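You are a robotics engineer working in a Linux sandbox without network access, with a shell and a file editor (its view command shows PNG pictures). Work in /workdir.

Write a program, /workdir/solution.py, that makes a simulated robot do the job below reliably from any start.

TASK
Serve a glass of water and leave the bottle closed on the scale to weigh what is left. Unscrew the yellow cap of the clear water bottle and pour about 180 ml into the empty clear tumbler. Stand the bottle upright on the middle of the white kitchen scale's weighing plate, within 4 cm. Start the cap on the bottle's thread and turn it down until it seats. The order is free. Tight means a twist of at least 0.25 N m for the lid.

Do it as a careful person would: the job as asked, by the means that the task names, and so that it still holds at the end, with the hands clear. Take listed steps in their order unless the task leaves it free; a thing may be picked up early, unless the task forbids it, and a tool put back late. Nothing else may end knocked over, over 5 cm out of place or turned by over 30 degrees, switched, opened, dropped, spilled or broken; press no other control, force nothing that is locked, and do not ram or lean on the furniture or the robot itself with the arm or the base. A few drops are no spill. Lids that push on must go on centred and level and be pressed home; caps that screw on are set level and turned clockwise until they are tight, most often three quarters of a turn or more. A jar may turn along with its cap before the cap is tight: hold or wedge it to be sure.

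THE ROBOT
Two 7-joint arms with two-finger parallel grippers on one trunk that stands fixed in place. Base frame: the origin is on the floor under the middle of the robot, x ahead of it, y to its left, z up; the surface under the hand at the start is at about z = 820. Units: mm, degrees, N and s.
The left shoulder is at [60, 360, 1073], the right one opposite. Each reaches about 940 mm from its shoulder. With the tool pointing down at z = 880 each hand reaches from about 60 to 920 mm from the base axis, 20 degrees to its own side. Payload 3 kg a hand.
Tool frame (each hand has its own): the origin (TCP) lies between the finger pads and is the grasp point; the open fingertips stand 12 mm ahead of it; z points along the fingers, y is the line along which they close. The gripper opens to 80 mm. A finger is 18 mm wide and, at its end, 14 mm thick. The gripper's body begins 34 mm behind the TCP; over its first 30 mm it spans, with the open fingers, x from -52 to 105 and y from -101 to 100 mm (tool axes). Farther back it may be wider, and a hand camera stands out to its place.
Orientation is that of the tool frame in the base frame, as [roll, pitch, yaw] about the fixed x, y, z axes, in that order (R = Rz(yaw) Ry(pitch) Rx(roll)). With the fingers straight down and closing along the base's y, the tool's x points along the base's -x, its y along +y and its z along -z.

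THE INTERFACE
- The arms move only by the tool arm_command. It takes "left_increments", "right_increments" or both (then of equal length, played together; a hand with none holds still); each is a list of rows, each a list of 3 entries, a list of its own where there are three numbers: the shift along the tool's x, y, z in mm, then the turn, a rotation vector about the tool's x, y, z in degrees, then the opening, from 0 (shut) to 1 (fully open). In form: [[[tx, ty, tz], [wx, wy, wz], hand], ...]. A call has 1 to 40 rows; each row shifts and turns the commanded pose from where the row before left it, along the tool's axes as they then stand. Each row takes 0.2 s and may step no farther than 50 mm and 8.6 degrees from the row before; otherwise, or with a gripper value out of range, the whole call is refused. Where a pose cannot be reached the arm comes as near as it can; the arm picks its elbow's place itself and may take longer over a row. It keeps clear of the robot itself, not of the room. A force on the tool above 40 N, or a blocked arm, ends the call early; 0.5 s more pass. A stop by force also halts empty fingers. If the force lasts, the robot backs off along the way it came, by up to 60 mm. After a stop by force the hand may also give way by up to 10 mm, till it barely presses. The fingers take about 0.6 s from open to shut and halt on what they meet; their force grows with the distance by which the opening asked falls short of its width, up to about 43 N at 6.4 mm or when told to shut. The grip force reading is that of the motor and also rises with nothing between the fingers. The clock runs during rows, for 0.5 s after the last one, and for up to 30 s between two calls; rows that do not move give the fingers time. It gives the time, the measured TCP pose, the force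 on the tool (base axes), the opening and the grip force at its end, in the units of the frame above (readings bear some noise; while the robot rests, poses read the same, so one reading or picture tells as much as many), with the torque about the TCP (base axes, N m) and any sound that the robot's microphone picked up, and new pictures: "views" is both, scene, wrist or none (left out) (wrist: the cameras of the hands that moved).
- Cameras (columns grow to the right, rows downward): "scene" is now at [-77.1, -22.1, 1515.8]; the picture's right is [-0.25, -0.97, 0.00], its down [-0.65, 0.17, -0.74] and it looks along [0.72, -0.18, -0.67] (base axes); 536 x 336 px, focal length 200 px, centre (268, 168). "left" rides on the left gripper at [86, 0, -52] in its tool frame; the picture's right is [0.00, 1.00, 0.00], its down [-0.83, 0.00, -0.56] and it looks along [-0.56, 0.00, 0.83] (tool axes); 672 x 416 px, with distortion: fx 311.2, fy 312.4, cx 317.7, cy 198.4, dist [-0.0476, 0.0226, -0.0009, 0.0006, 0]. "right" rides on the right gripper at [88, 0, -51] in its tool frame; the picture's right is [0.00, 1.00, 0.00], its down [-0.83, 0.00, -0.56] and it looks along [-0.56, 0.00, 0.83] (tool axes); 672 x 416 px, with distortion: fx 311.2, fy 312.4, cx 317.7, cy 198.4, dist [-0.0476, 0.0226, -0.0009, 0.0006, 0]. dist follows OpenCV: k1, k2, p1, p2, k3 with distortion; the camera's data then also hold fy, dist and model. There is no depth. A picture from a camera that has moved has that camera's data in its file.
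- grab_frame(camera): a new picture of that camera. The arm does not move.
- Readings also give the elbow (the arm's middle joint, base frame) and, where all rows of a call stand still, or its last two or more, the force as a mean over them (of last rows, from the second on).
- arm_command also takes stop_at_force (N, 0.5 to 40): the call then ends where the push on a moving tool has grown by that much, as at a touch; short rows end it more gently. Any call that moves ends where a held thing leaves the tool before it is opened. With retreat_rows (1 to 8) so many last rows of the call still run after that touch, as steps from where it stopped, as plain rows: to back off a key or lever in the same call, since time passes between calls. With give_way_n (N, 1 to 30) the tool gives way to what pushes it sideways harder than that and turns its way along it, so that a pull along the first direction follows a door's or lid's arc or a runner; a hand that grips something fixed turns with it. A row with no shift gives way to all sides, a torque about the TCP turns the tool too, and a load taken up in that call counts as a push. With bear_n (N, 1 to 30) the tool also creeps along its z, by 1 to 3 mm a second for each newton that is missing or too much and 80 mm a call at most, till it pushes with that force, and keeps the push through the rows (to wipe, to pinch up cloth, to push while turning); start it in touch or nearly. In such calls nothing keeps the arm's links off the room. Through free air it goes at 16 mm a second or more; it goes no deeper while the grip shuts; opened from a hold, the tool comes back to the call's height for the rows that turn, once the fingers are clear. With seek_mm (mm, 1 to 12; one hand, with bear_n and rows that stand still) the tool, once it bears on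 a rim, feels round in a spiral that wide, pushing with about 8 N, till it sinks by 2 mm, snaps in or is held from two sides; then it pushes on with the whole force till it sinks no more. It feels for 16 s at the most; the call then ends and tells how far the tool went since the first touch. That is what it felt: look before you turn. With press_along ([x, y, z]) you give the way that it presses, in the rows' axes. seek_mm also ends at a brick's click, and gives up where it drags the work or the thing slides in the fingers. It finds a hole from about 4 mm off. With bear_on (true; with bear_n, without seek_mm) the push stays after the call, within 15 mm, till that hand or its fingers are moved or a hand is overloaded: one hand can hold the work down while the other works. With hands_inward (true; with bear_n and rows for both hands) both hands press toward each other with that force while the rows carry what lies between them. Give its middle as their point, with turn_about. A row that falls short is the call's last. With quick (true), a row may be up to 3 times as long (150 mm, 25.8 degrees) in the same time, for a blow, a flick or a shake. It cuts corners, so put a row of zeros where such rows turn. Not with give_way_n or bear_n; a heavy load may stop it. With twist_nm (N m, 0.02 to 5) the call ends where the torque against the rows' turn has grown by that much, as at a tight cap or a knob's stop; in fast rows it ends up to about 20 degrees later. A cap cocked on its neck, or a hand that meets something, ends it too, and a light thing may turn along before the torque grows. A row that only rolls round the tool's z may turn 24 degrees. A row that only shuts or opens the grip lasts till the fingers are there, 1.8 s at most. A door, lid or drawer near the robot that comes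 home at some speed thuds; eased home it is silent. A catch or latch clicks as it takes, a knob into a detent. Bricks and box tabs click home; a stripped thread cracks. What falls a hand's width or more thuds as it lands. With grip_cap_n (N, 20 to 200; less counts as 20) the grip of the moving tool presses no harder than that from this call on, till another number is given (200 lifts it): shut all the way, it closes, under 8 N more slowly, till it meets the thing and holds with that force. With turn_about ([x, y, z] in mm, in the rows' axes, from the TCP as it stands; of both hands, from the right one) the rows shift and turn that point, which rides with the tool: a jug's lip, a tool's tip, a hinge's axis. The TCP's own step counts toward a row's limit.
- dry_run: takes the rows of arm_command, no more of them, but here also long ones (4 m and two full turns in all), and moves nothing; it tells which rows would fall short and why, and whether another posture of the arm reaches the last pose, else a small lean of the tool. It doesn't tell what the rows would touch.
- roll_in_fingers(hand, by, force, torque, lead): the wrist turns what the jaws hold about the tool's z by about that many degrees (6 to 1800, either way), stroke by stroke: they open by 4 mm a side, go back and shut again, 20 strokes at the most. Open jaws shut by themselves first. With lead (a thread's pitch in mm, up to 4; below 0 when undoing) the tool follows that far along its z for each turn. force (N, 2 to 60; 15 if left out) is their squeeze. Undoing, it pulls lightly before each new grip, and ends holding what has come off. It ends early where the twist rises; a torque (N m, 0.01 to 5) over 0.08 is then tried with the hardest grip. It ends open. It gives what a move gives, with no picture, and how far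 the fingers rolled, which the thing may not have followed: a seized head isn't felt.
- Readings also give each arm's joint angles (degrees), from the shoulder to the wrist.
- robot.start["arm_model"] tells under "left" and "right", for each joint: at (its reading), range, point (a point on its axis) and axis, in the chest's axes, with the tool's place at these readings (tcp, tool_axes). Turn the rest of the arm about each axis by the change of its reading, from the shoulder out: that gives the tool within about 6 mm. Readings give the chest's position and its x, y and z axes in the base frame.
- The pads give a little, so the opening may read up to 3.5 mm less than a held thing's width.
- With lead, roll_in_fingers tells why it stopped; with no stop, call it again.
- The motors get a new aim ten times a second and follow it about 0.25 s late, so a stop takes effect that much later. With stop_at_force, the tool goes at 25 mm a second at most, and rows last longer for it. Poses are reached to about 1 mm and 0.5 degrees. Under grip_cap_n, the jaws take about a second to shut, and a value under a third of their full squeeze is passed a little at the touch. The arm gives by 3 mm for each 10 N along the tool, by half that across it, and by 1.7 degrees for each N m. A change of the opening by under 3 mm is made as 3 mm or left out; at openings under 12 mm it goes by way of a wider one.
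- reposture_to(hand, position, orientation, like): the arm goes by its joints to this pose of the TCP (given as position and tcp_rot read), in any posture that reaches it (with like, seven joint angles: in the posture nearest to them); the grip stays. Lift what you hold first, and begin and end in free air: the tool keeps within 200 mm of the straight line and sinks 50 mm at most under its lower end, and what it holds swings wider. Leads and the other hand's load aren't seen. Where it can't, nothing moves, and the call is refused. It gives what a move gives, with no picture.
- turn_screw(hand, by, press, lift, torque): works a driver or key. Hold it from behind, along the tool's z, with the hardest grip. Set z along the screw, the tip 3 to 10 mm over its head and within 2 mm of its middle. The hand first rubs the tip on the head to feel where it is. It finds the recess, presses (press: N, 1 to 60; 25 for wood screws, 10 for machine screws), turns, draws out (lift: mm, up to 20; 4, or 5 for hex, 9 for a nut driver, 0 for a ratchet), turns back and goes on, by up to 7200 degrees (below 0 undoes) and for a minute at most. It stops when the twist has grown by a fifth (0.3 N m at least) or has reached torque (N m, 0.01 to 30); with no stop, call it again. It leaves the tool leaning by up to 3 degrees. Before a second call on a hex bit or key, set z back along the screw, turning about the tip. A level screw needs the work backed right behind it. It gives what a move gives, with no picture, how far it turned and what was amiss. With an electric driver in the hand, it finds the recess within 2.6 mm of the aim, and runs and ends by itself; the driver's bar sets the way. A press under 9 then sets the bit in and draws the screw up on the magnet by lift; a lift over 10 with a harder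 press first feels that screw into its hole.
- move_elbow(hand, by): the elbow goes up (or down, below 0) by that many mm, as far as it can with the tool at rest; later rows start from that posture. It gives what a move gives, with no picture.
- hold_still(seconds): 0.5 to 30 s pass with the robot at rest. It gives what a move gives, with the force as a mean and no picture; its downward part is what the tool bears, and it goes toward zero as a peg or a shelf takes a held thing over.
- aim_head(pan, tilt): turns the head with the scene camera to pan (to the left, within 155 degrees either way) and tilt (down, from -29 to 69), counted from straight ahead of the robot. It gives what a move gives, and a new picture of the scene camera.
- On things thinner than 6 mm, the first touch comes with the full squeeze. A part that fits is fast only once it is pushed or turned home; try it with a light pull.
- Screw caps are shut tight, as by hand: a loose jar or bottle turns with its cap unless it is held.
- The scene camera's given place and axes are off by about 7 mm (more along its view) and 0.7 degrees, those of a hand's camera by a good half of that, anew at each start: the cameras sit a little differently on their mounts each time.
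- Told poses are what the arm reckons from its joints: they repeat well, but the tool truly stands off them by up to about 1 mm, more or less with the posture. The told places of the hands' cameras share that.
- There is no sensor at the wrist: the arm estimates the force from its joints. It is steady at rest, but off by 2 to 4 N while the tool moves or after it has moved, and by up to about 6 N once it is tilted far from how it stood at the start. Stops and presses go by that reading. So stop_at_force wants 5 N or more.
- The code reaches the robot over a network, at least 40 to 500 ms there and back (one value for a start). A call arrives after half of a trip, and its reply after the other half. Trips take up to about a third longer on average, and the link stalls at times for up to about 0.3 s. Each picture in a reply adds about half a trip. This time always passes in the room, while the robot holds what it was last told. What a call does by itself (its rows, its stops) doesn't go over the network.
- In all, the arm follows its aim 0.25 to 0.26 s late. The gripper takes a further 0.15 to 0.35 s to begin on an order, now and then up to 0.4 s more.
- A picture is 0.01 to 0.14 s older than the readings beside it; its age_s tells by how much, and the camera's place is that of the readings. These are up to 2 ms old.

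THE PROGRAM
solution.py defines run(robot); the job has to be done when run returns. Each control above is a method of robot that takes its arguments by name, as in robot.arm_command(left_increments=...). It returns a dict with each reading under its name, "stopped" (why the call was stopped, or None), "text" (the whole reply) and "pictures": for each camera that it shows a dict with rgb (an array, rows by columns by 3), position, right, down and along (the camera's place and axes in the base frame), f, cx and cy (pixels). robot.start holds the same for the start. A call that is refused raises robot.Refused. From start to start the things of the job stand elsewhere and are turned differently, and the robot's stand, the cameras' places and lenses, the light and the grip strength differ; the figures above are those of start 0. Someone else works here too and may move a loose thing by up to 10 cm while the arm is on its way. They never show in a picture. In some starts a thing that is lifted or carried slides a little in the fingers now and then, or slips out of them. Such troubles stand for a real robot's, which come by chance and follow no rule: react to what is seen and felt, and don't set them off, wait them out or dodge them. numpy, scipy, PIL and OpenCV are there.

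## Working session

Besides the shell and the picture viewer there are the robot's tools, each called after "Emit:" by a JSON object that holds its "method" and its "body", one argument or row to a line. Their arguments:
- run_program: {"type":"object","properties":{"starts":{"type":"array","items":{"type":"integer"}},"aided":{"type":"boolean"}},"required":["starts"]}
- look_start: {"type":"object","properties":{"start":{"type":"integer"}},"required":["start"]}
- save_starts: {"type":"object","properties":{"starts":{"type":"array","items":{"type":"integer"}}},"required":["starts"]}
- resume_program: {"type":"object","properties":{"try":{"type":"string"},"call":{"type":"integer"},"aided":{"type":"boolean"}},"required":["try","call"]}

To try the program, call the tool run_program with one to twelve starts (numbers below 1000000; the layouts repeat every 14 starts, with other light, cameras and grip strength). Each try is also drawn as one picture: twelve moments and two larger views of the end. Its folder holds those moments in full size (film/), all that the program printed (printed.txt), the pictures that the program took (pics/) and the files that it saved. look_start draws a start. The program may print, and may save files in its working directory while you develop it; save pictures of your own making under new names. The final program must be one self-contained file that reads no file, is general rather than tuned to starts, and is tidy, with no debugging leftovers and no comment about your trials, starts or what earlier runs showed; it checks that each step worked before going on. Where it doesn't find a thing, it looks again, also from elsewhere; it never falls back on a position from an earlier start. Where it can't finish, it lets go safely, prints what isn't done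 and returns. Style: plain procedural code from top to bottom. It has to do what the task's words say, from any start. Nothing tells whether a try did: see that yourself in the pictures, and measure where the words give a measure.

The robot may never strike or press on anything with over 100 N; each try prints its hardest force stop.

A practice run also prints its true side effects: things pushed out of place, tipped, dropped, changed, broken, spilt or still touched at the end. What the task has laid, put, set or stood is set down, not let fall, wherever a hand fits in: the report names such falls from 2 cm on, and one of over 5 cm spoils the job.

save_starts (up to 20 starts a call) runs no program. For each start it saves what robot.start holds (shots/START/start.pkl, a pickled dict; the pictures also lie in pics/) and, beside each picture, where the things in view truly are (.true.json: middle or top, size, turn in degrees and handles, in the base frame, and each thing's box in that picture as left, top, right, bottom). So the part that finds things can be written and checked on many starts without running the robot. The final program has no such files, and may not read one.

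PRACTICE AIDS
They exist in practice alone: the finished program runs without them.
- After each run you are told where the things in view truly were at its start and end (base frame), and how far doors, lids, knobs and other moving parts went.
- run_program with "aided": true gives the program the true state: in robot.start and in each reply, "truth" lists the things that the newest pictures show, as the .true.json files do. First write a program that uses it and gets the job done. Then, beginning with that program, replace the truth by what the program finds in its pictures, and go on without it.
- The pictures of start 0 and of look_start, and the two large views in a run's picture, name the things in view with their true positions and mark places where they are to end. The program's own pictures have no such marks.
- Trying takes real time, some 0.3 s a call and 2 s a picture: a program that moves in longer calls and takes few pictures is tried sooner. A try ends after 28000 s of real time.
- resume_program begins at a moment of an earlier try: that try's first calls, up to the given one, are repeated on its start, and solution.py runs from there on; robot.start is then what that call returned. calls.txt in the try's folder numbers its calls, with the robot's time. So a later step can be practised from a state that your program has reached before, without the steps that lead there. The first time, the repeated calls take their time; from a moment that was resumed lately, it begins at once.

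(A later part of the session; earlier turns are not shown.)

```bash
cd /workdir; ls runs | tail -15; wc -l solution.py; grep -n "debug\|open(\|truth" solution.py | head; ls runs/029_start211
```

```text
028_start109
028_start110
028_start111
029_start200
029_start201
029_start202
029_start203
029_start204
029_start205
029_start206
029_start207
029_start208
029_start209
029_start210
029_start211
985 solution.py
calls.txt
film
film.png
pics
printed.txt
solution.py
```

View /workdir/runs/029_start211/film.png

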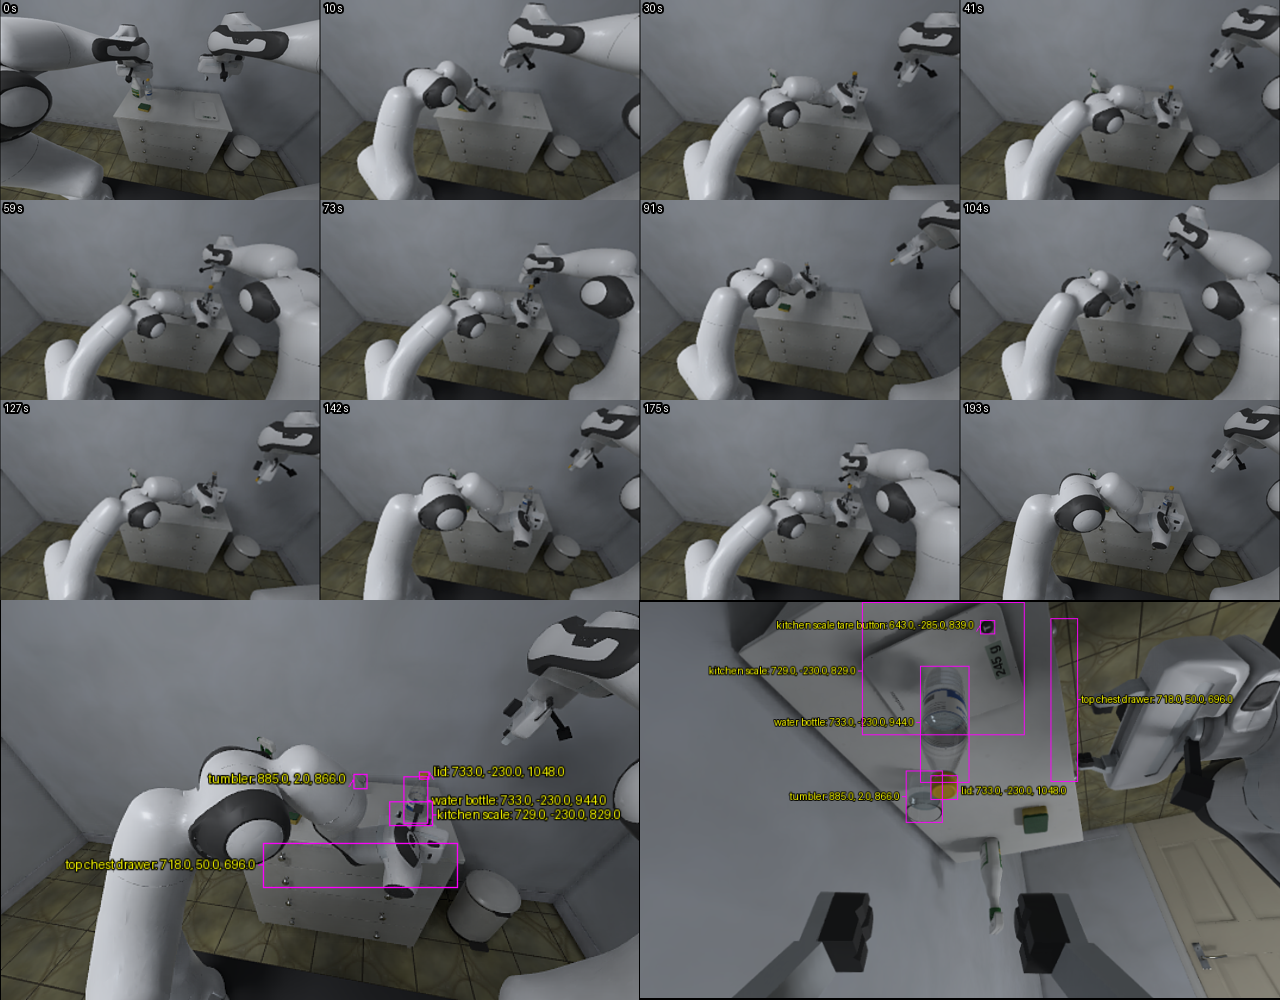

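```bash
cd /workdir; cmp solution.py runs/029_start211/solution.py && echo same; for s in 200 201 202 203 204 205 206 207 208 209 210 211; do echo "== $s"; cat runs/029_start$s/printed.txt | tail -8; done
```

```text
same
== 200
The glass holds 182 ml.
The closed bottle weighs 245 g.
Done.
== 201
The glass holds 183 ml.
The closed bottle weighs 244 g.
Done.
== 202
The glass holds 175 ml.
The closed bottle weighs 252 g.
Done.
== 203
The glass holds 177 ml.
The closed bottle weighs 250 g.
Done.
== 204
The glass holds 184 ml.
The closed bottle weighs 243 g.
Done.
== 205
The glass holds 178 ml.
The closed bottle weighs 249 g.
Done.
== 206
The glass holds 177 ml.
The closed bottle weighs 250 g.
Done.
== 207
The glass holds 180 ml.
The closed bottle weighs 247 g.
Done.
== 208
The glass holds 182 ml.
The closed bottle weighs 245 g.
Done.
== 209
The glass holds 178 ml.
The closed bottle weighs 249 g.
Done.
== 210
The glass holds 173 ml.
The closed bottle weighs 254 g.
Done.
== 211
The glass holds 182 ml.
The closed bottle weighs 245 g.
Done.
```

```bash
cd /workdir; sed -n 1,420p solution.py
```

```text
"""Pour a glass of water and leave the bottle, closed, on the kitchen scale.

The left hand holds the bottle from the side and pours. The right hand works the cap and
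lends its camera. The scale's own display tells how much there is and how much was poured.
Units: mm, degrees, N, grams. A pose is a pair (position, rotation matrix).
"""
from itertools import product
from types import SimpleNamespace

import cv2
import numpy as np
from scipy.optimize import least_squares
from scipy.spatial.transform import Rotation

UP = np.array([0.0, 0.0, 1.0])
SHOULDER = {"left": np.array([60.0, 360.0, 1073.0]), "right": np.array([60.0, -360.0, 1073.0])}

# The things. Heights on the bottle count from its foot.
TABLE, TABLE_EDGE = 820.0, 555.0
PLATE = TABLE + 18
RIM, RIM_RADIUS = TABLE + 91, 39.0
COLLAR, SPRAY_TOP, SPRAY_RADIUS = TABLE + 205, TABLE + 275, 62.0
RING, MOUTH, CAP_GRIP = 199.0, 213.0, 214.0
LEAD = 4.0
SERVING, CAP_WEIGHT = 180, 6

# The tilt at which the open bottle stops running, by what it then weighs.
WEIGHTS = (60, 130, 187, 240, 290, 334, 407, 460, 500)
TILTS = (99, 93.1, 90.3, 87.7, 85.3, 82.9, 79.1, 74.5, 66)
DRY_TILT = 55

# The display's figures from 0 to 9: rows of ink values.
FIGURES = (
    "00022100 02688730 05854871 18710593 28600495 39600495 39600495 38710494 27821693 04976971 01577620",
    "00145200 03699400 16679400 12159300 00059300 00059400 00059400 00059300 02269521 16789874 03444443",
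    "01234210 14888851 27744783 13201684 00003883 00037841 01478411 13773001 37852111 49988774 25566653",
    "00244200 15888850 38734882 13201782 00034861 00179830 00035871 12100594 48511694 17977972 02566520",
    "00013420 00037851 00268961 01476861 03654861 15623861 48524872 59878996 24346974 00013862 00002431",
    "02333320 27988762 27832220 28710000 38867630 38977982 13211595 00000496 36512695 27977972 02577520",
    "00356410 04888861 27832661 39511110 49767630 49855871 49600593 39500593 17722782 04877850 00244300",
    "13334432 27888984 12234783 00003861 00016830 00048500 00278300 00497100 01595000 01694000 01452000",
    "00244200 05888850 28844882 28711782 16844861 03899830 17855871 49500594 49611694 27977972 02566520",
    "00344200 05877840 28722771 39500593 39500694 17855894 03676794 01111593 16623872 16888840 01465300")

# Openings that hold a thing, yet don't shut on the neck should it slip. The thin bottle is
# squeezed with moderate force: pads that sink into its wall cling to it.
ON_BOTTLE, ON_CAP, OFF_CAP, SQUEEZE = 50 / 80, 22 / 80, 48 / 80, 30

# Heights on the bottle at which the left hand takes it or hovers over it.
POUR_GRIP, CARRY_GRIP, HIGHEST_POUR_GRIP, TOP_GRIP, HOVER = 95.0, 115.0, 124.0, 209.0, 255.0

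# Heights of the carried foot, the pouring hand and the watching camera.
CARRY_LEVEL, POUR_LEVEL, LOOKOUT = RIM + 38, RIM + 53, RIM + 350


class Trouble(Exception):
    """The job can't go on; the message says why."""


class Slipped(Trouble):
    """The bottle has left the fingers."""


# ---------------------------------------------------------------- geometry

def turned(axis, degrees):
    return Rotation.from_rotvec(np.multiply(axis, degrees), degrees=True).as_matrix()


def heading(vector):
    return np.degrees(np.arctan2(vector[1], vector[0]))


def sideways(azimuth):
    """Fingers level along the azimuth, camera on top."""
    return turned(UP, azimuth) @ [[0, 0, 1], [0, -1, 0], [1, 0, 0]]


def downward(azimuth):
    """Fingers straight down, camera looking along the azimuth."""
    return turned(UP, azimuth) @ np.diag([-1.0, 1.0, -1.0])


def aimed(eye, target):
    """The pose that puts a hand's camera at the eye and aims it at the target."""
    sight = np.subtract(target, eye)
    dip = np.degrees(np.arctan2(-sight[2], np.hypot(*sight[:2])))
    rotation = downward(heading(sight)) @ turned([0, 1, 0], dip - 56)
    return eye - rotation @ [87, 0, -52], rotation


def circle(radius, z, count=48):
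    a = np.linspace(0, 2 * np.pi, count, endpoint=False)
    return np.column_stack([radius * np.cos(a), radius * np.sin(a), np.full(count, z)])


def block(*spans):
    """Points that fill a box."""
    return np.array(list(product(*(np.linspace(a, b, 2 + int(b - a) // 20) for a, b in spans))))


def between(a, b, count):
    """So many poses in even steps from a to b, b included."""
    turn = Rotation.from_matrix(a[1].T @ b[1]).as_rotvec(degrees=True)
    return [(a[0] + (b[0] - a[0]) * k / count, a[1] @ turned(turn, k / count))
            for k in range(1, count + 1)]


def raised(pose, height):
    return pose[0] + UP * height, pose[1]


def at_height(pose, z):
    return raised(pose, z - pose[0][2])


def apart(a, b):
    return np.hypot(*np.subtract(a[:2], b[:2]))


# Poses of the left hand, turned sideways: before the table, and out of the right hand's way.
READY = np.array([560.0, 210.0, 1180.0]), sideways(20) @ turned([0, 1, 0], -15)
READY_JOINTS = [16, 39, 4, 103, -132, 58, -29]
ASIDE = np.array([560.0, 480.0, 1180.0]), turned(UP, 30) @ READY[1]

# Shapes as points: the bottle's parts from its foot, the hand's parts in the tool's frame.
RING_SHAPE = np.vstack([circle(15.1, 197), circle(15.1, 200.5)])
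CAP_SHAPE = np.vstack([circle(15.1, 197), circle(15.5, 203), circle(15.5, 214), circle(14, 216)])
BOTTLE_SHAPE = np.vstack([circle(32, z, 12) for z in (0, 45, 90, 133)] + [circle(15, MOUTH, 12)])
HAND_SHAPE = np.vstack([
    block((-9, 9), (40, 56), (-34, 12)), block((-9, 9), (-56, -40), (-34, 12)),
    block((-32, 32), (-102, 102), (-100, -34)), block((32, 105), (-18, 18), (-72, -34)),
    block((-46, 46), (-46, 90), (-155, -100)), block((-55, 55), (-55, 55), (-330, -155))])
FOREARM_SHAPE = np.vstack([circle(52, z, 12) for z in (0, 40, 80, 120)] + [block((40, 200), (-40, 40), (60, 110))])
HELD_CAP_SHAPE = np.vstack([circle(16, 13), circle(16, 2), circle(14, 0)])
PADS = np.array([[0.4, -44.3, 2.2], [0.4, 45.1, 2.2]])


# ---------------------------------------------------------------- pictures

def project(cam, points):
    """Pixels of points in the base frame; points far out of sight land off the picture."""
    d = points - cam["position"]
    depth = np.maximum(d @ cam["along"], 1.0)
    x, y = d @ cam["right"] / depth, d @ cam["down"] / depth
    k1, k2, p1, p2, k3 = cam["dist"]
    r2 = np.minimum(x * x + y * y, 4.0)
    gain = 1 + r2 * (k1 + r2 * (k2 + r2 * k3))
    u = x * gain + 2 * p1 * x * y + p2 * (r2 + 2 * x * x)
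    v = y * gain + p1 * (r2 + 2 * y * y) + 2 * p2 * x * y
    return np.stack([cam["cx"] + cam["f"] * u, cam["cy"] + cam["fy"] * v], -1)


def on_plane(cam, pixel, point, normal=UP):
    """Where a pixel's ray meets the plane through the point."""
    lens = np.array([[cam["f"], 0, cam["cx"]], [0, cam["fy"], cam["cy"]], [0, 0, 1]])
    x, y = cv2.undistortPoints(np.array([[pixel]], float), lens, np.array(cam["dist"], float))[0, 0]
    ray = cam["along"] + x * cam["right"] + y * cam["down"]
    return cam["position"] + ray * ((point - cam["position"]) @ normal) / (ray @ normal)


def sample(cam, image, points):
    """The image's values at a two-dimensional array of points in the base frame."""
    pixels = project(cam, points).astype(np.float32)
    return cv2.remap(image.astype(np.float32), pixels[..., 0], pixels[..., 1], cv2.INTER_LINEAR)


def table_grid(z, step):
    x, y = np.meshgrid(np.arange(500, 1040, step), np.arange(-440, 640, step), indexing="ij")
    return np.stack([x, y, np.full(x.shape, z)], -1)


def blur(image, sigma):
    return cv2.GaussianBlur(image, (0, 0), sigma)


def morph(image, operation, size):
    disc = cv2.getStructuringElement(cv2.MORPH_ELLIPSE, (size, size))
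    return cv2.morphologyEx(image.astype(np.float32), operation, disc)


def blobs(mask, least):
    """The (column, row) pixels of each connected patch, the largest first."""
    count, labels, stats, _ = cv2.connectedComponentsWithStats(mask.astype(np.uint8))
    patches = [np.argwhere(labels == k)[:, ::-1] for k in range(1, count) if stats[k, 4] >= least]
    return sorted(patches, key=len, reverse=True)


def developed(picture, mount):
    """The picture with its colour cast and its camera's mounting error taken out."""
    image = picture["rgb"].astype(np.float32) + 1
    grey = image.mean(2)
    white = np.median(image[grey >= np.median(grey)], axis=0)
    return {**remounted(picture, mount), "image": image / white}


def remounted(cam, mount):
    axes = np.column_stack([cam["right"], cam["down"], cam["along"]])
    right, down, along = (axes @ turned(mount[3:], 1)).T
    return {**cam, "position": cam["position"] + axes @ mount[:3],
            "right": right, "down": down, "along": along}


def mounting_error(picture, pose):
    """Shift and turn of a hand's camera, from where its open finger pads appear."""
    image = blur(developed(picture, np.zeros(6))["image"], 0.8)
    seen = []
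    for first, last in ((60, 300), (340, 630)):
        part = image[230:, first:last]
        light = part.max(2)
        dark = light < 0.55 * np.percentile(light, 4) + 0.45 * np.median(light)
        mask = dark & (part[..., 1] < 1.35 * part[..., 0])
        patches = blobs(morph(morph(mask, cv2.MORPH_CLOSE, 3), cv2.MORPH_OPEN, 13), 500)
        if not patches:
            return np.zeros(6)
        seen.append(patches[0].mean(0) + [first, 230])
    pads = pose[0] + PADS @ pose[1].T
    spread = [2.5, 2.5, 5, 0.25, 0.25, 0.25]
    return least_squares(
        lambda m: np.r_[2 * (project(remounted(picture, m), pads) - seen).ravel(), m / spread],
        np.zeros(6)).x


def yellow_patches(cam):
    """The yellow things in a picture, but for the sponge, which is known by its green top."""
    r, g, b = blur(cam["image"], 0.6).transpose(2, 0, 1)
    tint = (1 - b / r) * ((g > 0.55 * r) & (g < 0.94 * r) & (r > 0.2))
    peak = morph(tint, cv2.MORPH_DILATE, 21)
    by_green = morph(morph(g > 1.25 * r, cv2.MORPH_OPEN, 3) * (g > 1.15 * b), cv2.MORPH_DILATE, 9)
    patches = blobs(morph((tint > 0.6 * peak) & (peak > 0.42), cv2.MORPH_CLOSE, 5), 30)
    return [patch for patch in patches if by_green[patch[:, 1], patch[:, 0]].mean() < 0.08]


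def greenness(cam):
    r, g, b = blur(cam["image"], 0.9).transpose(2, 0, 1)
    return 1 - (r + b) / (2 * g)


def find_bottle(cam, level, capped):
    """The foot of the bottle that stands on this level, or None.

    It is known by the outline of its yellow cap or, when open, by the near side of the yellow
    ring on its neck.
    """
    shape = CAP_SHAPE if capped else RING_SHAPE
    best, least = None, 2.0 if capped else 0.9
    for patch in yellow_patches(cam):
        foot = on_plane(cam, patch.mean(0), UP * level + shape.mean(0)) - shape.mean(0)
        cut = patch.min() < 2 or (patch.max(0) + 3 > cam["image"].shape[1::-1]).any()
        if cut or not 520 < foot[0] < 1020:
            continue
        near = heading(project(cam, foot + UP * (RING - 10)) - project(cam, foot + UP * RING))
        angles = np.radians(near + (np.arange(0, 360, 20) if capped else np.arange(-80, 81, 16)))
        ways = np.array([np.cos(angles), np.sin(angles)])
        reach = (patch @ ways).max(0) + 0.3
        fit = least_squares(lambda d: (project(cam, shape + foot + [*d, 0]) @ ways).max(0) - reach, [0, 0])
        foot = foot + [*fit.x, 0]
        mm_per_pixel = abs((foot + UP * RING - cam["position"]) @ cam["along"]) / cam["f"]
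        misfit = np.sqrt(np.mean(fit.fun ** 2)) * mm_per_pixel
        if misfit < least:
            best, least = foot, misfit
    return best


def find_mouth(cam, pose, expected, capped):
    """The middle of the held bottle's mouth in the left tool's frame, by the yellow on its neck."""
    below = MOUTH - (CAP_SHAPE if capped else RING_SHAPE)[:, 2].mean()
    for patch in yellow_patches(cam):
        place = on_plane(cam, (patch.min(0) + patch.max(0)) / 2, pose[0], pose[1][:, 1])
        width = np.ptp(patch, axis=0).max() * np.linalg.norm(place - cam["position"]) / cam["f"]
        mouth = (place - pose[0]) @ pose[1] + [below, 0, 0]
        if 20 < width < 45 and np.allclose(mouth, expected, atol=[45, 1, 30], rtol=0):
            return mouth
    return None


def find_held_cap(cam, pose):
    """How far the cap has shifted in the right fingers, in the tool's frame, or None."""
    r, _, b = blur(cam["image"], 0.8).transpose(2, 0, 1)
    mask = (r - b > np.maximum(0.45 * morph(r - b, cv2.MORPH_DILATE, 7), 0.05)) & (b < 0.7 * r)
    patches = blobs(morph(morph(mask, cv2.MORPH_CLOSE, 5), cv2.MORPH_OPEN, 41), 3000)
    if not patches:
        return None
    angles = np.radians(np.r_[30:151:10, 210:331:10])
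    ways = np.array([np.cos(angles), np.sin(angles)])
    reach = (patches[0] @ ways).max(0)
    return least_squares(
        lambda d: (project(cam, pose[0] + (HELD_CAP_SHAPE + d) @ pose[1].T) @ ways).max(0) - reach,
        np.zeros(3), loss="soft_l1").x * [1, 0, 1]


def find_tumbler(cam):
    """The middle of the tumbler's rim, which shows as a thin dark circle, or None."""
    ridges = morph(np.log(blur(cam["image"].mean(2), 0.8)), cv2.MORPH_BLACKHAT, 9)
    grid = table_grid(RIM, 2)
    radius = np.hypot(*np.mgrid[-50:51:2, -50:51:2]) - RIM_RADIUS
    on, beside = abs(radius) < 1.5, abs(abs(radius) - 8) < 2
    score = cv2.filter2D(sample(cam, np.tanh(ridges / 0.12), grid), -1, on / on.sum() - beside / beside.sum())
    if score.max() < 0.5:
        return None
    return grid[np.unravel_index(score.argmax(), score.shape)]


def find_scale(cam):
    """The middle of the display and the scale's rotation, or None.

    The display is a pale green field with the dark tare button to its right.
    """
    grid = table_grid(PLATE, 1)
    green = sample(cam, greenness(cam), grid)
    grey = blur(sample(cam, cam["image"].mean(2), grid), 1)
    field = morph(morph((green > 0.045) & (green < 0.2), cv2.MORPH_OPEN, 3), cv2.MORPH_CLOSE, 11)
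    dark = morph(grey < 0.6 * morph(grey, cv2.MORPH_CLOSE, 31), cv2.MORPH_CLOSE, 7)
    buttons = [patch.mean(0) for patch in blobs(dark, 150) if np.ptp(patch, axis=0).max() < 25]
    for patch in blobs(field, 900):
        middle, sides, _ = cv2.minAreaRect(patch.astype(np.float32))
        for button in buttons:
            if np.allclose(sorted(sides), [24, 60], atol=7) and abs(apart(button, middle) - 55) < 5:
                display = grid[0, 0] + [middle[1], middle[0], 0]
                return display, turned(UP, heading((button - middle)[::-1]) + 90)
    return None


def read_weight(cam):
    """The grams on the scale's display, or None."""
    scale = find_scale(cam)
    if scale is None:
        return None
    figures = [cv2.resize(np.array([list(row) for row in rows.split()], np.float32), (32, 44)) for rows in FIGURES]
    across, down = (np.mgrid[-4:36, -4:48].transpose(0, 2, 1) + 0.5) * 11 / 32
    for left_edges in ((25.6, 14.6, 3.6), (20.1, 9.1)):
        scores = []
        for edge in left_edges:
            cell = scale[0] + np.stack([9.9 - down, edge - across, 0 * down], -1) @ scale[1].T
            ink = -sample(cam, cam["image"][..., 1], cell)
            scores.append([cv2.matchTemplate(ink, figure, cv2.TM_CCOEFF_NORMED).max() for figure in figures])
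        if np.max(scores, 1).min() > 0.8:
            return int("".join(map(str, np.argmax(scores, 1))))
    return None


def find_spray(cams):
    """The spray bottle's axis: where all the views see green at the height of its collar."""
    grid = table_grid(COLLAR, 3)
    green = np.all([sample(cam, morph(greenness(cam) > 0.3, cv2.MORPH_DILATE, 5), grid) > 0.5
                    for cam in cams], axis=0)
    return np.median(grid[green], axis=0) if green.sum() > 10 else None


# ---------------------------------------------------------------- the robot

def pose_of(bot, hand):
    rotation = Rotation.from_euler("xyz", bot.now[hand + "_tcp_rot"], degrees=True)
    return np.array(bot.now[hand + "_position"]), rotation.as_matrix()


def holds(bot, hand):
    """Whether something keeps the fingers from the opening asked."""
    return 4 < bot.now[hand + "_gripper_width"] - 80 * bot.opening[hand] < 15


def rows_along(bot, hand, path, step, turn):
    """Rows that lead through the poses, none longer than the step or the turn."""
    rows, last = [], pose_of(bot, hand)
    for goal in path:
        angle = np.degrees(Rotation.from_matrix(last[1].T @ goal[1]).magnitude())
        count = int(np.ceil(max(np.linalg.norm(goal[0] - last[0]) / step, angle / turn, 1)))
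        for pose in between(last, goal, count):
            spin = Rotation.from_matrix(last[1].T @ pose[1]).as_rotvec(degrees=True)
            rows.append([((pose[0] - last[0]) @ last[1]).tolist(), spin.tolist(), bot.opening[hand]])
            last = pose
    return rows


def play(bot, hand, rows, **options):
    """Run the rows; returns why they were stopped, or None."""
    for first in range(0, len(rows), 40):
        had_bottle = holds(bot, "left")
        bot.now = bot.robot.arm_command(**{hand + "_increments": rows[first:first + 40]}, **options)
        if had_bottle and (not holds(bot, "left") or hand == "left" and "left the tool" in bot.now["text"]):
            raise Slipped("the bottle slipped out of the fingers")
        if bot.now["stopped"]:
            break
    return bot.now["stopped"]


def move(bot, hand, path, step=45, turn=8):
    """Go through free air along the poses."""
    stopped = play(bot, hand, rows_along(bot, hand, path, step, turn))
    if stopped or np.linalg.norm(pose_of(bot, hand)[0] - path[-1][0]) > 12:
        raise Trouble(f"the {hand} hand did not get where it should ({stopped})")


def feel(bot, hand, goal, force, step=3):
    """Creep toward the pose; tells whether something was met on the way."""
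    return bool(play(bot, hand, rows_along(bot, hand, [goal], step, 2), stop_at_force=force))


def reachable(bot, hand, path):
    reply = bot.robot.dry_run(**{hand + "_increments": rows_along(bot, hand, path, 2000, 120)})
    return "short" not in reply["text"]


def roll(bot, degrees, step=22, lead=0.0, **options):
    """Turn the right hand clockwise about its fingers, advancing by the lead each turn."""
    count = int(abs(degrees) / step) + 1
    row = [[0, 0, lead * degrees / count / 360], [0, 0, degrees / count], bot.opening["right"]]
    return play(bot, "right", [row] * count, **options)


def wrist_angle(bot):
    return bot.now["right_joint angles"][6]


def grip(bot, hand, opening):
    bot.opening[hand] = opening
    bot.now = bot.robot.arm_command(
        **{hand + "_increments": [[[0, 0, 0], [0, 0, 0], opening]]}, grip_cap_n=SQUEEZE if hand == "left" else 200)
```

```bash
cd /workdir; sed -n 420,985p solution.py
```

```text
def look(bot, hand):
    return developed(bot.robot.grab_frame(camera=hand)["pictures"][hand], bot.mount[hand])


# ---------------------------------------------------------------- ways for the left hand

def beside(foot, azimuth, height, back=0):
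    """The left hand's pose at a height on the bottle, drawn back from the grasp by so much."""
    rotation = sideways(azimuth)
    return foot + UP * height - rotation[:, 2] * (3 + back), rotation


def over_glass(seen, azimuth, first, *tilts):
    """The poses that pour with the lip a little short of the glass's middle.

    The hand stays high, clear of the glass, and comes down as it nears the first tilt.
    """
    rotation = sideways(azimuth)
    place = seen.glass - rotation @ (np.array([0, 9, 6]) + seen.mouth[[1, 0, 2]])
    levels = np.interp(tilts, [30, first], [CARRY_LEVEL + grip_height(seen), POUR_LEVEL])
    return [(np.array([*place[:2], level]), rotation @ turned(UP, tilt)) for tilt, level in zip(tilts, levels)]


def forearm(pose):
    """Points on the left wrist and forearm, which bulge out behind the hand, to its left and below."""
    upper_arm, lower_arm, ahead = 327, 393, pose[1][:, 2]
    hub = joint = pose[0] - 207 * ahead
    for _ in range(2):
        span = SHOULDER["left"] - joint
        reach = np.linalg.norm(span)
        bend = np.arccos(min((lower_arm ** 2 + reach ** 2 - upper_arm ** 2) / (2 * lower_arm * reach), 1))
        rise = np.arcsin(span[2] / reach) + bend + np.radians(12)
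        arm = turned(UP, heading(span)) @ [np.cos(rise), 0, np.sin(rise)]
        axis = np.cross(arm, ahead) / np.linalg.norm(np.cross(arm, ahead))
        joint = hub + 88 * np.cross(ahead, axis)
    return joint + FOREARM_SHAPE @ [arm, np.cross(axis, arm), axis]


def clearance(bot, seen, path, shape):
    """The least gap between the left arm, with a shape on its hand, and the glass or the spray bottle.

    A way that takes the forearm down among the low things on the table has none.
    """
    ends = [pose_of(bot, "left"), *path]
    poses = [pose for a, b in zip(ends, path) for pose in between(a, b, 2 + int(apart(a[0], b[0]) / 50))]
    arm = np.vstack([forearm(pose) for pose in poses])
    points = np.vstack([arm] + [place + shape @ rotation.T for place, rotation in poses])
    gap = 0 if ((arm[:, 0] > TABLE_EDGE) & (arm[:, 2] < TABLE + 35)).any() else np.inf
    for axis, radius, top in ((seen.glass, RIM_RADIUS + 1, RIM + 1), (seen.spray, SPRAY_RADIUS, SPRAY_TOP)):
        if axis is not None:
            out = np.stack([np.hypot(*(points - axis)[:, :2].T) - radius, points[:, 2] - top])
            gap = min(gap, (np.hypot(*np.maximum(out, 0)) + np.minimum(out.max(0), 0)).min())
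    return gap


def azimuths(place):
    """Finger directions for the left hand at a place, each with its cost.

    The wrist can't point the fingers straight away from the shoulder; it works best a little
    to the left of that.
    """
    easiest = heading(place - SHOULDER["left"]) + 28
    return [(easiest + off, abs(off) / 4) for off in range(-10, 61, 5)]


def choose(bot, seen, options, shape):
    """Of the options (cost, path, result), the result of the best that is clear and in reach."""
    gaps = [clearance(bot, seen, path, shape) for _, path, _ in options]
    for gap, (_, path, result) in sorted(zip(gaps, options), key=lambda o: o[1][0] - min(o[0], 30)):
        if gap > 3 and reachable(bot, "left", path):
            return result
    raise Trouble("the left hand has no clear way")


def hand_with_bottle(seen):
    return np.vstack([HAND_SHAPE, (BOTTLE_SHAPE - UP * MOUTH) @ sideways(0) + seen.mouth])


def grip_height(seen):
    return MOUTH - seen.mouth[0]


# ---------------------------------------------------------------- looking around

def lookouts(bot, target):
    """The right hand's poses from which its camera sees a place past the left arm."""
    for swing, distance in ((55, 280), (35, 300), (15, 280), (45, 420), (0, 400)):
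        away = turned(UP, heading(target - SHOULDER["right"]) + swing)[:, 0]
        view = aimed(np.array([*(target - away * distance)[:2], LOOKOUT]), target)
        if reachable(bot, "right", [view]):
            yield view


def search(bot, find, target, what):
    """Look at a place with the right hand's camera, from one side after another."""
    for view in lookouts(bot, target):
        if apart(pose_of(bot, "right")[0], view[0]) > 10:
            move(bot, "right", [view])
        found = find(look(bot, "right"))
        if found is not None:
            return found
    raise Trouble(f"the {what} is not to be seen")


def first_found(find, cams):
    return next((found for found in map(find, cams) if found is not None), None)


def plate_middle(seen):
    display, facing = seen.scale
    return display + facing @ [103, 0, 0]


def over_scale(seen, place):
    display, facing = seen.scale
    ahead, aside, _ = (place - display) @ facing
    return -30 < ahead < 200 and abs(aside) < 95


def park(bot, seen):
    """The right hand waits beside the scale, out of the left hand's way."""
    for view in lookouts(bot, seen.scale[0] + UP * 60):
        return move(bot, "right", [view])


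def spot_bottle(seen, cam):
    """The foot of the bottle that stands on the plate or on the table, or None."""
    for level in (PLATE, TABLE):
        foot = find_bottle(cam, level, not seen.open)
        if foot is not None and over_scale(seen, foot) == (level == PLATE):
            return foot
    return None


def search_bottle(bot, seen):
    return search(bot, lambda cam: spot_bottle(seen, cam), seen.bottle + UP * MOUTH, "bottle")


def note_glass(seen, cam):
    """Note the glass's new place if it has been moved; tells whether the picture shows it."""
    glass = find_tumbler(cam)
    if glass is not None and apart(glass, seen.glass) > 15:
        seen.glass = glass
    return glass is not None


def look_again(bot, seen):
    """Note where the bottle and the glass stand now; the left hand steps back if it hides the bottle."""
    hover, cam = pose_of(bot, "left"), look(bot, "left")
    if not note_glass(seen, cam):
        note_glass(seen, look(bot, "right"))
    foot = spot_bottle(seen, cam)
    if foot is None:
        move(bot, "left", [beside(seen.bottle, heading(hover[1][:, 2]), HOVER, 190)])
        foot = spot_bottle(seen, look(bot, "left"))
        foot = search_bottle(bot, seen) if foot is None else foot
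        if apart(foot, seen.bottle) <= 15:
            move(bot, "left", [hover])
    seen.bottle = foot


def survey(bot, seen):
    """Turn the left hand sideways and find the scale, the bottle, the glass and the spray bottle."""
    cams = [developed(bot.robot.start["pictures"][hand], bot.mount[hand]) for hand in ("right", "left")]
    move(bot, "right", [aimed(np.array([520, -130, 1280]), [800, 150, 900])])
    bot.now = bot.robot.reposture_to(
        hand="left", position=READY[0].tolist(), like=READY_JOINTS,
        orientation=Rotation.from_matrix(READY[1]).as_euler("xyz", degrees=True).tolist())
    cams = [look(bot, "left"), look(bot, "right"), *cams]
    seen.spray = find_spray(cams[:2])
    for what, find in (("scale", find_scale), ("bottle", lambda cam: spot_bottle(seen, cam)), ("glass", find_tumbler)):
        found = first_found(find, cams)
        setattr(seen, what, search(bot, find, np.array([770, 0, RIM]), what) if found is None else found)


# ---------------------------------------------------------------- the bottle

def take_bottle(bot, seen, *grips):
    """Take the standing bottle from the side, at the first of the heights that has a good way."""
    for _ in range(6):
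        foot, glass = seen.bottle, seen.glass
        azimuth, height = choose(bot, seen, [
            (cost + 22 * rank,
             [beside(foot, azimuth, HOVER, 70), beside(foot, azimuth, height, 60), beside(foot, azimuth, height)],
             (azimuth, height))
            for rank, height in enumerate(grips) for azimuth, cost in azimuths(foot)], HAND_SHAPE)
        for level in (HOVER, max(height, 170)):
            move(bot, "left", [beside(seen.bottle, azimuth, level, 70)])
            look_again(bot, seen)
            if max(apart(seen.bottle, foot), apart(seen.glass, glass)) > 15:
                break
        else:
            move(bot, "left", [beside(seen.bottle, azimuth, height, 60)], step=30)
            move(bot, "left", [beside(seen.bottle, azimuth, height)], step=20)
            grip(bot, "left", ON_CAP if height == TOP_GRIP else ON_BOTTLE)
            if holds(bot, "left"):
                seen.mouth = np.array([MOUTH - height, 0, 3])
                return
            draw_back(bot)
        move(bot, "left", [at_height(pose_of(bot, "left"), foot[2] + HOVER)])
    raise Trouble("the bottle could not be taken")


def draw_back(bot, by=60):
    """Open the left hand and pull it straight back."""
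    if bot.opening["left"] < 1:
        grip(bot, "left", 1)
    place, rotation = pose_of(bot, "left")
    move(bot, "left", [(place - rotation[:, 2] * by, rotation)], step=20)


def check_grip(bot, seen):
    """See how the lifted bottle sits in the fingers, and lift it by what it has slid."""
    pose = pose_of(bot, "left")
    seen.mouth = search(bot, lambda cam: find_mouth(cam, pose, seen.mouth, not seen.open),
                        pose[0] + pose[1] @ seen.mouth, "bottle's neck")
    sunk = CARRY_LEVEL + grip_height(seen) - pose[0][2]
    if sunk > 5:
        move(bot, "left", [raised(pose, sunk)], step=25)


def lift_bottle(bot, seen):
    """Lift the bottle higher than the glass."""
    start = pose_of(bot, "left")
    move(bot, "left", [raised(start, 12)], step=6)
    move(bot, "left", [raised(start, CARRY_LEVEL - seen.bottle[2])], step=25)
    if grip_height(seen) != TOP_GRIP:
        check_grip(bot, seen)


def set_down(bot, seen, foot):
    """Lower the held bottle till it stands on this place."""
    azimuth, height = heading(pose_of(bot, "left")[1][:, 2]), grip_height(seen)
    if pose_of(bot, "left")[0][2] > foot[2] + height + 45:
        move(bot, "left", [beside(foot, azimuth, height + 45)], step=25)
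    for _ in range(4):
        before = pose_of(bot, "left")[0][2]
        if not feel(bot, "left", beside(foot, azimuth, height - 15), 5):
            break
        reached = pose_of(bot, "left")[0][2]
        if reached < foot[2] + height + 6 or before - reached < 3:
            seen.bottle = foot
            return
    raise Trouble("the bottle did not come to stand")


def carry(bot, seen, target):
    """Carry the lifted bottle over a place, or a little short of it; returns the place under it."""
    height = grip_height(seen)
    high = height + CARRY_LEVEL - target[2]
    nearer = turned(UP, heading(SHOULDER["left"] - target))[:, 0]
    foot, azimuth = choose(bot, seen, [
        (cost + off, [beside(foot, azimuth, high), beside(foot, azimuth, height),
                      beside(foot, azimuth, height, 60), beside(foot, azimuth, 155, 180)], (foot, azimuth))
        for off in (0, 20) for foot in [target + nearer * off] for azimuth, cost in azimuths(foot)],
        hand_with_bottle(seen))
    move(bot, "left", [beside(foot, azimuth, high)], step=35)
    return foot


def stand_on_scale(bot, seen):
    """Carry the lifted bottle over the plate's middle and set it down."""
    park(bot, seen)
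    note_glass(seen, look(bot, "right"))
    for _ in range(4):
        middle = plate_middle(seen)
        foot = carry(bot, seen, middle)
        seen.scale = search(bot, find_scale, seen.scale[0] + UP * 60, "scale")
        if apart(plate_middle(seen), middle) < 10:
            return set_down(bot, seen, foot)
    raise Trouble("the scale does not stay in its place")


def leave_bottle(bot, seen):
    """Let go of the bottle and step back; tells whether it stands on the plate's middle."""
    held, opening = pose_of(bot, "left"), bot.opening["left"]
    for _ in range(4):
        draw_back(bot, 25)
        seen.bottle = search_bottle(bot, seen)
        if (seen.bottle - held[0]) @ held[1][:, 2] > -14:
            break
        move(bot, "left", [held], step=8)
        grip(bot, "left", opening)
    else:
        raise Trouble("the bottle clings to the fingers")
    draw_back(bot, 35)
    move(bot, "left", [beside(seen.bottle, heading(held[1][:, 2]), 155, 180)], step=35)
    seen.bottle, seen.scale = search_bottle(bot, seen), find_scale(look(bot, "left")) or seen.scale
    return apart(seen.bottle, plate_middle(seen)) < 30


def weigh(bot, seen):
    """What the scale shows, less the cap's weight."""
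    azimuth = heading(pose_of(bot, "left")[1][:, 2])
    for height, back in ((160, 150), (190, 200), (155, 180)):
        grams = read_weight(look(bot, "left"))
        if grams is not None:
            break
        move(bot, "left", [beside(seen.bottle, azimuth, height, back)], step=35)
    else:
        grams = search(bot, read_weight, seen.scale[0], "weight")
    return grams if seen.open else grams - CAP_WEIGHT


def bring_to_scale(bot, seen, tilts=None):
    """Take the bottle to the scale, by way of the glass if tilts are given."""
    grips = (POUR_GRIP, CARRY_GRIP) if seen.open else (CARRY_GRIP, TOP_GRIP)
    for _ in range(8):
        try:
            if not holds(bot, "left"):
                take_bottle(bot, seen, *grips)
            lift_bottle(bot, seen)
            if tilts and pour(bot, seen, *tilts):
                tilts = None
            stand_on_scale(bot, seen)
        except Slipped:
            print("The bottle slipped out of the fingers; looking for it.")
            seen.bottle = np.array([*pose_of(bot, "left")[0][:2], seen.bottle[2]])
            draw_back(bot)
            continue
        if leave_bottle(bot, seen) and not tilts:
            return
    raise Trouble("the bottle does not stay where it is held or put")


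# ---------------------------------------------------------------- the water

def pour(bot, seen, first, last):
    """Tilt the bottle over the glass, slowly from the first tilt to the last, and let it run out.

    Tells whether it poured; it doesn't once the bottle has slid too far down in the fingers.
    """
    for _ in range(5):
        rim, height = seen.glass, grip_height(seen)
        if height > HIGHEST_POUR_GRIP:
            return False
        azimuth = choose(bot, seen, [
            (cost, over_glass(seen, azimuth, first, 0, 30, DRY_TILT, first, last), azimuth)
            for azimuth, cost in azimuths(rim + [0, 128, 0])], hand_with_bottle(seen))
        move(bot, "left", over_glass(seen, azimuth, first, 0), step=30)
        check_grip(bot, seen)
        seen.glass = search(bot, find_tumbler, rim + UP * 130, "glass")
        if apart(seen.glass, rim) > 15 or grip_height(seen) > height + 6:
            continue
        move(bot, "left", over_glass(seen, azimuth, first, 0, 30, DRY_TILT), step=15, turn=5)
        glass = search(bot, find_tumbler, rim + UP * 130, "glass")
        in_place = apart(glass, seen.glass) < 10
        if in_place:
            for tilt, pace in ((first, 2.5), (last - 0.7, 0.4), (last, 0.4)):
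                move(bot, "left", over_glass(seen, azimuth, first, tilt), step=10, turn=pace)
            play(bot, "left", [[[0, 0, 0], [0, 0, 0], ON_BOTTLE]] * 12)
            move(bot, "left", over_glass(seen, azimuth, first, first), step=15, turn=5)
        move(bot, "left", over_glass(seen, azimuth, first, 30, 0), step=15, turn=5)
        seen.glass = glass
        if in_place:
            return True
    raise Trouble("the glass does not stay in its place")


def serve(bot, seen, full):
    """Pour, weigh and top up till the glass has its serving; returns how much it has.

    A further pour runs more freely than the first, so only part of the missing tilt is added.
    """
    grams, extra = full, 0
    for _ in range(4):
        first, last = np.interp([grams, full - SERVING], WEIGHTS, TILTS) + [extra - 4, extra]
        bring_to_scale(bot, seen, (first, last))
        grams = weigh(bot, seen)
        if full - grams > SERVING - 14:
            break
        extra = np.clip(last - np.interp(grams, WEIGHTS, TILTS) - 0.6, -2, 2)
    return full - grams


# ---------------------------------------------------------------- the cap

def centre_over(bot, seen, azimuth, by):
    """Hover over the neck and measure it from two opposite sides, so that camera errors cancel.

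    Returns the right hand's pose on a seated cap.
    """
    for _ in range(3):
        move(bot, "right", [(seen.bottle + UP * (CAP_GRIP + 45), downward(azimuth))])
        first = spot_bottle(seen, look(bot, "right"))
        roll(bot, by)
        second = spot_bottle(seen, look(bot, "right"))
        if first is not None and second is not None and apart(first, second) < 8:
            seen.bottle = (first + second) / 2
            return seen.bottle + UP * CAP_GRIP, downward(azimuth - by)
        roll(bot, -by)
        azimuth += 10 * np.sign(by)
    raise Trouble("the bottle's neck is not to be seen")


def comes_off(bot):
    """Pull lightly on the cap; where the thread still has it, the hand goes back."""
    start = pose_of(bot, "right")
    if not feel(bot, "right", raised(start, 14), 8):
        return True
    move(bot, "right", [start])
    return False


def take_cap(bot, place, wrist):
    """Take a fresh grip on the cap on the bottle, with the wrist turned to this angle."""
    grip(bot, "right", OFF_CAP)
    move(bot, "right", [(place, pose_of(bot, "right")[1])], step=10)
    roll(bot, wrist - wrist_angle(bot))
    grip(bot, "right", ON_CAP)
    if not holds(bot, "right"):
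        raise Trouble("the cap is not between the fingers")


def spot_cap(bot):
    """Where the cap sits in the right fingers; the wrist turns for another background if need be."""
    for _ in range(3):
        place = find_held_cap(look(bot, "right"), pose_of(bot, "right"))
        if place is not None and holds(bot, "right"):
            return place
        roll(bot, -30 * np.sign(wrist_angle(bot)))
    raise Trouble("the cap is not in the fingers")


def leave_neck(bot):
    """Raise the right hand off the neck and unwind its wrist."""
    move(bot, "right", [raised(pose_of(bot, "right"), 35)], step=20)
    roll(bot, -55 - wrist_angle(bot))


def unscrew(bot, seen):
    """Turn the cap off the held bottle and keep it in the right hand."""
    seat = centre_over(bot, seen, 85, 180)
    move(bot, "right", [raised(seat, 20)])
    for stroke in range(4):
        take_cap(bot, seat[0] + UP * stroke * LEAD * 300 / 360, 105)
        roll(bot, -30, step=5, lead=LEAD)
        roll(bot, -270, step=12, lead=LEAD)
        if comes_off(bot):
            seen.open = True
            move(bot, "right", [raised(pose_of(bot, "right"), 15)])
            seen.cap = spot_cap(bot)
            leave_neck(bot)
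            return park(bot, seen)
    raise Trouble("the cap does not come off")


def start_cap(bot, seen):
    """Set the cap on the held bottle's neck and catch the thread.

    Returns the place of its seat, and how far it has shifted in the fingers since it came off.
    """
    for _ in range(5):
        place, rotation = centre_over(bot, seen, 28, -180)
        shift = spot_cap(bot) - [seen.cap[0], 0, 0]
        seat = place - rotation @ shift, rotation
        move(bot, "right", [raised(seat, 17)])
        feel(bot, "right", raised(seat, -3), 6, step=2)
        if pose_of(bot, "right")[0][2] > seat[0][2] + 7:
            play(bot, "right", [[[0, 0, 0], [0, 0, 0], ON_CAP]] * 5, bear_n=8, seek_mm=4)
        else:
            play(bot, "right", [[[0, 0, 0.5], [0, 0, 0], ON_CAP]])
        if pose_of(bot, "right")[0][2] < seat[0][2] + 8:
            wrist = wrist_angle(bot)
            if roll(bot, 170, step=8, lead=LEAD, twist_nm=0.5, turn_about=shift.tolist()):
                roll(bot, wrist - 10 - wrist_angle(bot), step=8, lead=LEAD, turn_about=shift.tolist())
            if not comes_off(bot):
                seen.open = False
                return place, shift
        leave_neck(bot)
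    raise Trouble("the cap does not start on the thread")


def screw_on(bot, seen):
    """Start the cap and turn it down till it resists the twist twice running."""
    place, shift = start_cap(bot, seen)
    for _ in range(4):
        if (roll(bot, 102 - wrist_angle(bot), step=4, lead=LEAD / 2, twist_nm=0.45, turn_about=shift.tolist())
                and roll(bot, 14, step=1.5, twist_nm=0.42, turn_about=shift.tolist())):
            grip(bot, "right", OFF_CAP)
            leave_neck(bot)
            return park(bot, seen)
        take_cap(bot, place + UP, -45)
        shift = np.zeros(3)
    raise Trouble("the cap does not get tight")


# ---------------------------------------------------------------- giving up

def free_right_hand(bot, seen):
    """Take the right hand away from the neck; it keeps the cap only if that is loose."""
    if np.linalg.norm(pose_of(bot, "right")[0] - seen.bottle - UP * MOUTH) < 70:
        if not (holds(bot, "right") and comes_off(bot)):
            grip(bot, "right", OFF_CAP)
        leave_neck(bot)
    park(bot, seen)


def put_bottle_back(bot, seen):
    """Stand a held bottle upright where it last stood."""
    if not holds(bot, "left"):
        return
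    place, rotation = pose_of(bot, "left")
    if apart(place, seen.bottle) > 15:
        upright = place, sideways(heading(rotation[:, 2]))
        move(bot, "left", [at_height(upright, CARRY_LEVEL + grip_height(seen))], step=15, turn=5)
        seen.bottle = carry(bot, seen, seen.bottle)
    set_down(bot, seen, seen.bottle)
    leave_bottle(bot, seen)


def put_cap_away(bot, seen):
    """Lay a loose cap that the right hand holds on a free part of the table."""
    if holds(bot, "left") or not holds(bot, "right"):
        return
    move(bot, "left", [beside(seen.bottle, heading(pose_of(bot, "left")[1][:, 2]), 200, 180), READY, ASIDE])
    move(bot, "right", [(np.array([520.0, -50.0, 1130.0]), downward(45))])
    for spot in block((600, 820), (plate_middle(seen)[1] + 150, 200), (TABLE + 17, TABLE + 17)):
        low = spot, downward(45)
        free = min(apart(spot, seen.bottle), apart(spot, seen.glass)) > 160
        if free and reachable(bot, "right", [raised(low, 120), low]):
            move(bot, "right", [raised(low, 120), raised(low, 20)], step=25)
            feel(bot, "right", raised(low, -8), 5)
            grip(bot, "right", OFF_CAP)
            return move(bot, "right", [raised(low, 120)], step=25)
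    raise Trouble("there is no free place for the cap")


def let_go_safely(bot, seen):
    for step in (free_right_hand, put_bottle_back, put_cap_away):
        try:
            step(bot, seen)
        except (Trouble, bot.robot.Refused) as trouble:
            print(f"While letting go: {trouble}.")


# ---------------------------------------------------------------- the job

def run(robot):
    bot = SimpleNamespace(robot=robot, now=robot.start, opening={"left": 1, "right": 1})
    bot.mount = {hand: mounting_error(robot.start["pictures"][hand], pose_of(bot, hand)) for hand in SHOULDER}
    seen = SimpleNamespace(bottle=None, mouth=None, cap=None, open=False, glass=None, scale=None, spray=None)
    undone = ["pouring the water", "closing the bottle", "leaving it on the middle of the scale"]
    try:
        survey(bot, seen)
        bring_to_scale(bot, seen)
        full = weigh(bot, seen)
        take_bottle(bot, seen, POUR_GRIP, CARRY_GRIP)
        unscrew(bot, seen)
        served = serve(bot, seen, full)
        print(f"The glass holds {served} ml.")
        if abs(served - SERVING) < 25:
            undone.remove("pouring the water")
        take_bottle(bot, seen, POUR_GRIP, CARRY_GRIP)
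        screw_on(bot, seen)
        undone.remove("closing the bottle")
        if not leave_bottle(bot, seen):
            bring_to_scale(bot, seen)
        undone.remove("leaving it on the middle of the scale")
        print(f"The closed bottle weighs {weigh(bot, seen) + CAP_WEIGHT} g.")
    except (Trouble, robot.Refused) as trouble:
        print(f"Stopped: {trouble}.")
        if seen.mouth is not None:
            let_go_safely(bot, seen)
    print("Not done: " + "; ".join(undone) + "." if undone else "Done.")
```

```bash
cd /workdir; tail -22 runs/029_start211/calls.txt | cut -c1-260; ls runs/029_start211/film runs/029_start211/pics | tail -60
```

```text
132 165.7 s arm_command
133 167.2 s arm_command
134 168.1 s arm_command
135 174.5 s arm_command
136 175.7 s arm_command
137 176.8 s arm_command
138 177.9 s arm_command
139 179.8 s arm_command
140 179.9 s dry_run
141 182.7 s arm_command
142 184.0 s arm_command
143 185.1 s arm_command
144 185.3 s dry_run
145 187.3 s arm_command
146 187.4 s grab_frame
147 188.6 s arm_command
148 190.4 s arm_command
149 190.6 s dry_run
150 191.5 s arm_command
151 191.7 s grab_frame
152 191.9 s grab_frame
153 192.5 s grab_frame
033_right.json
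033_right.png
043_right.json
043_right.png
047_right.json
047_right.png
048_left.json
048_left.png
049_left.json
049_left.png
053_left.json
053_left.png
055_left.json
055_left.png
061_right.json
061_right.png
064_right.json
064_right.png
076_right.json
076_right.png
087_right.json
087_right.png
095_right.json
095_right.png
100_right.json
100_right.png
104_right.json
104_right.png
116_right.json
116_right.png
121_right.json
121_right.png
129_right.json
129_right.png
133_right.json
133_right.png
134_left.json
134_left.png
135_left.json
135_left.png
139_left.json
139_left.png
141_left.json
141_left.png
142_right.json
142_right.png
148_right.json
148_right.png
150_right.json
150_right.png
151_right.json
151_right.png
172_right.json
172_right.png
177_right.json
177_right.png
178_left.json
178_left.png
179_left.json
179_left.png
```

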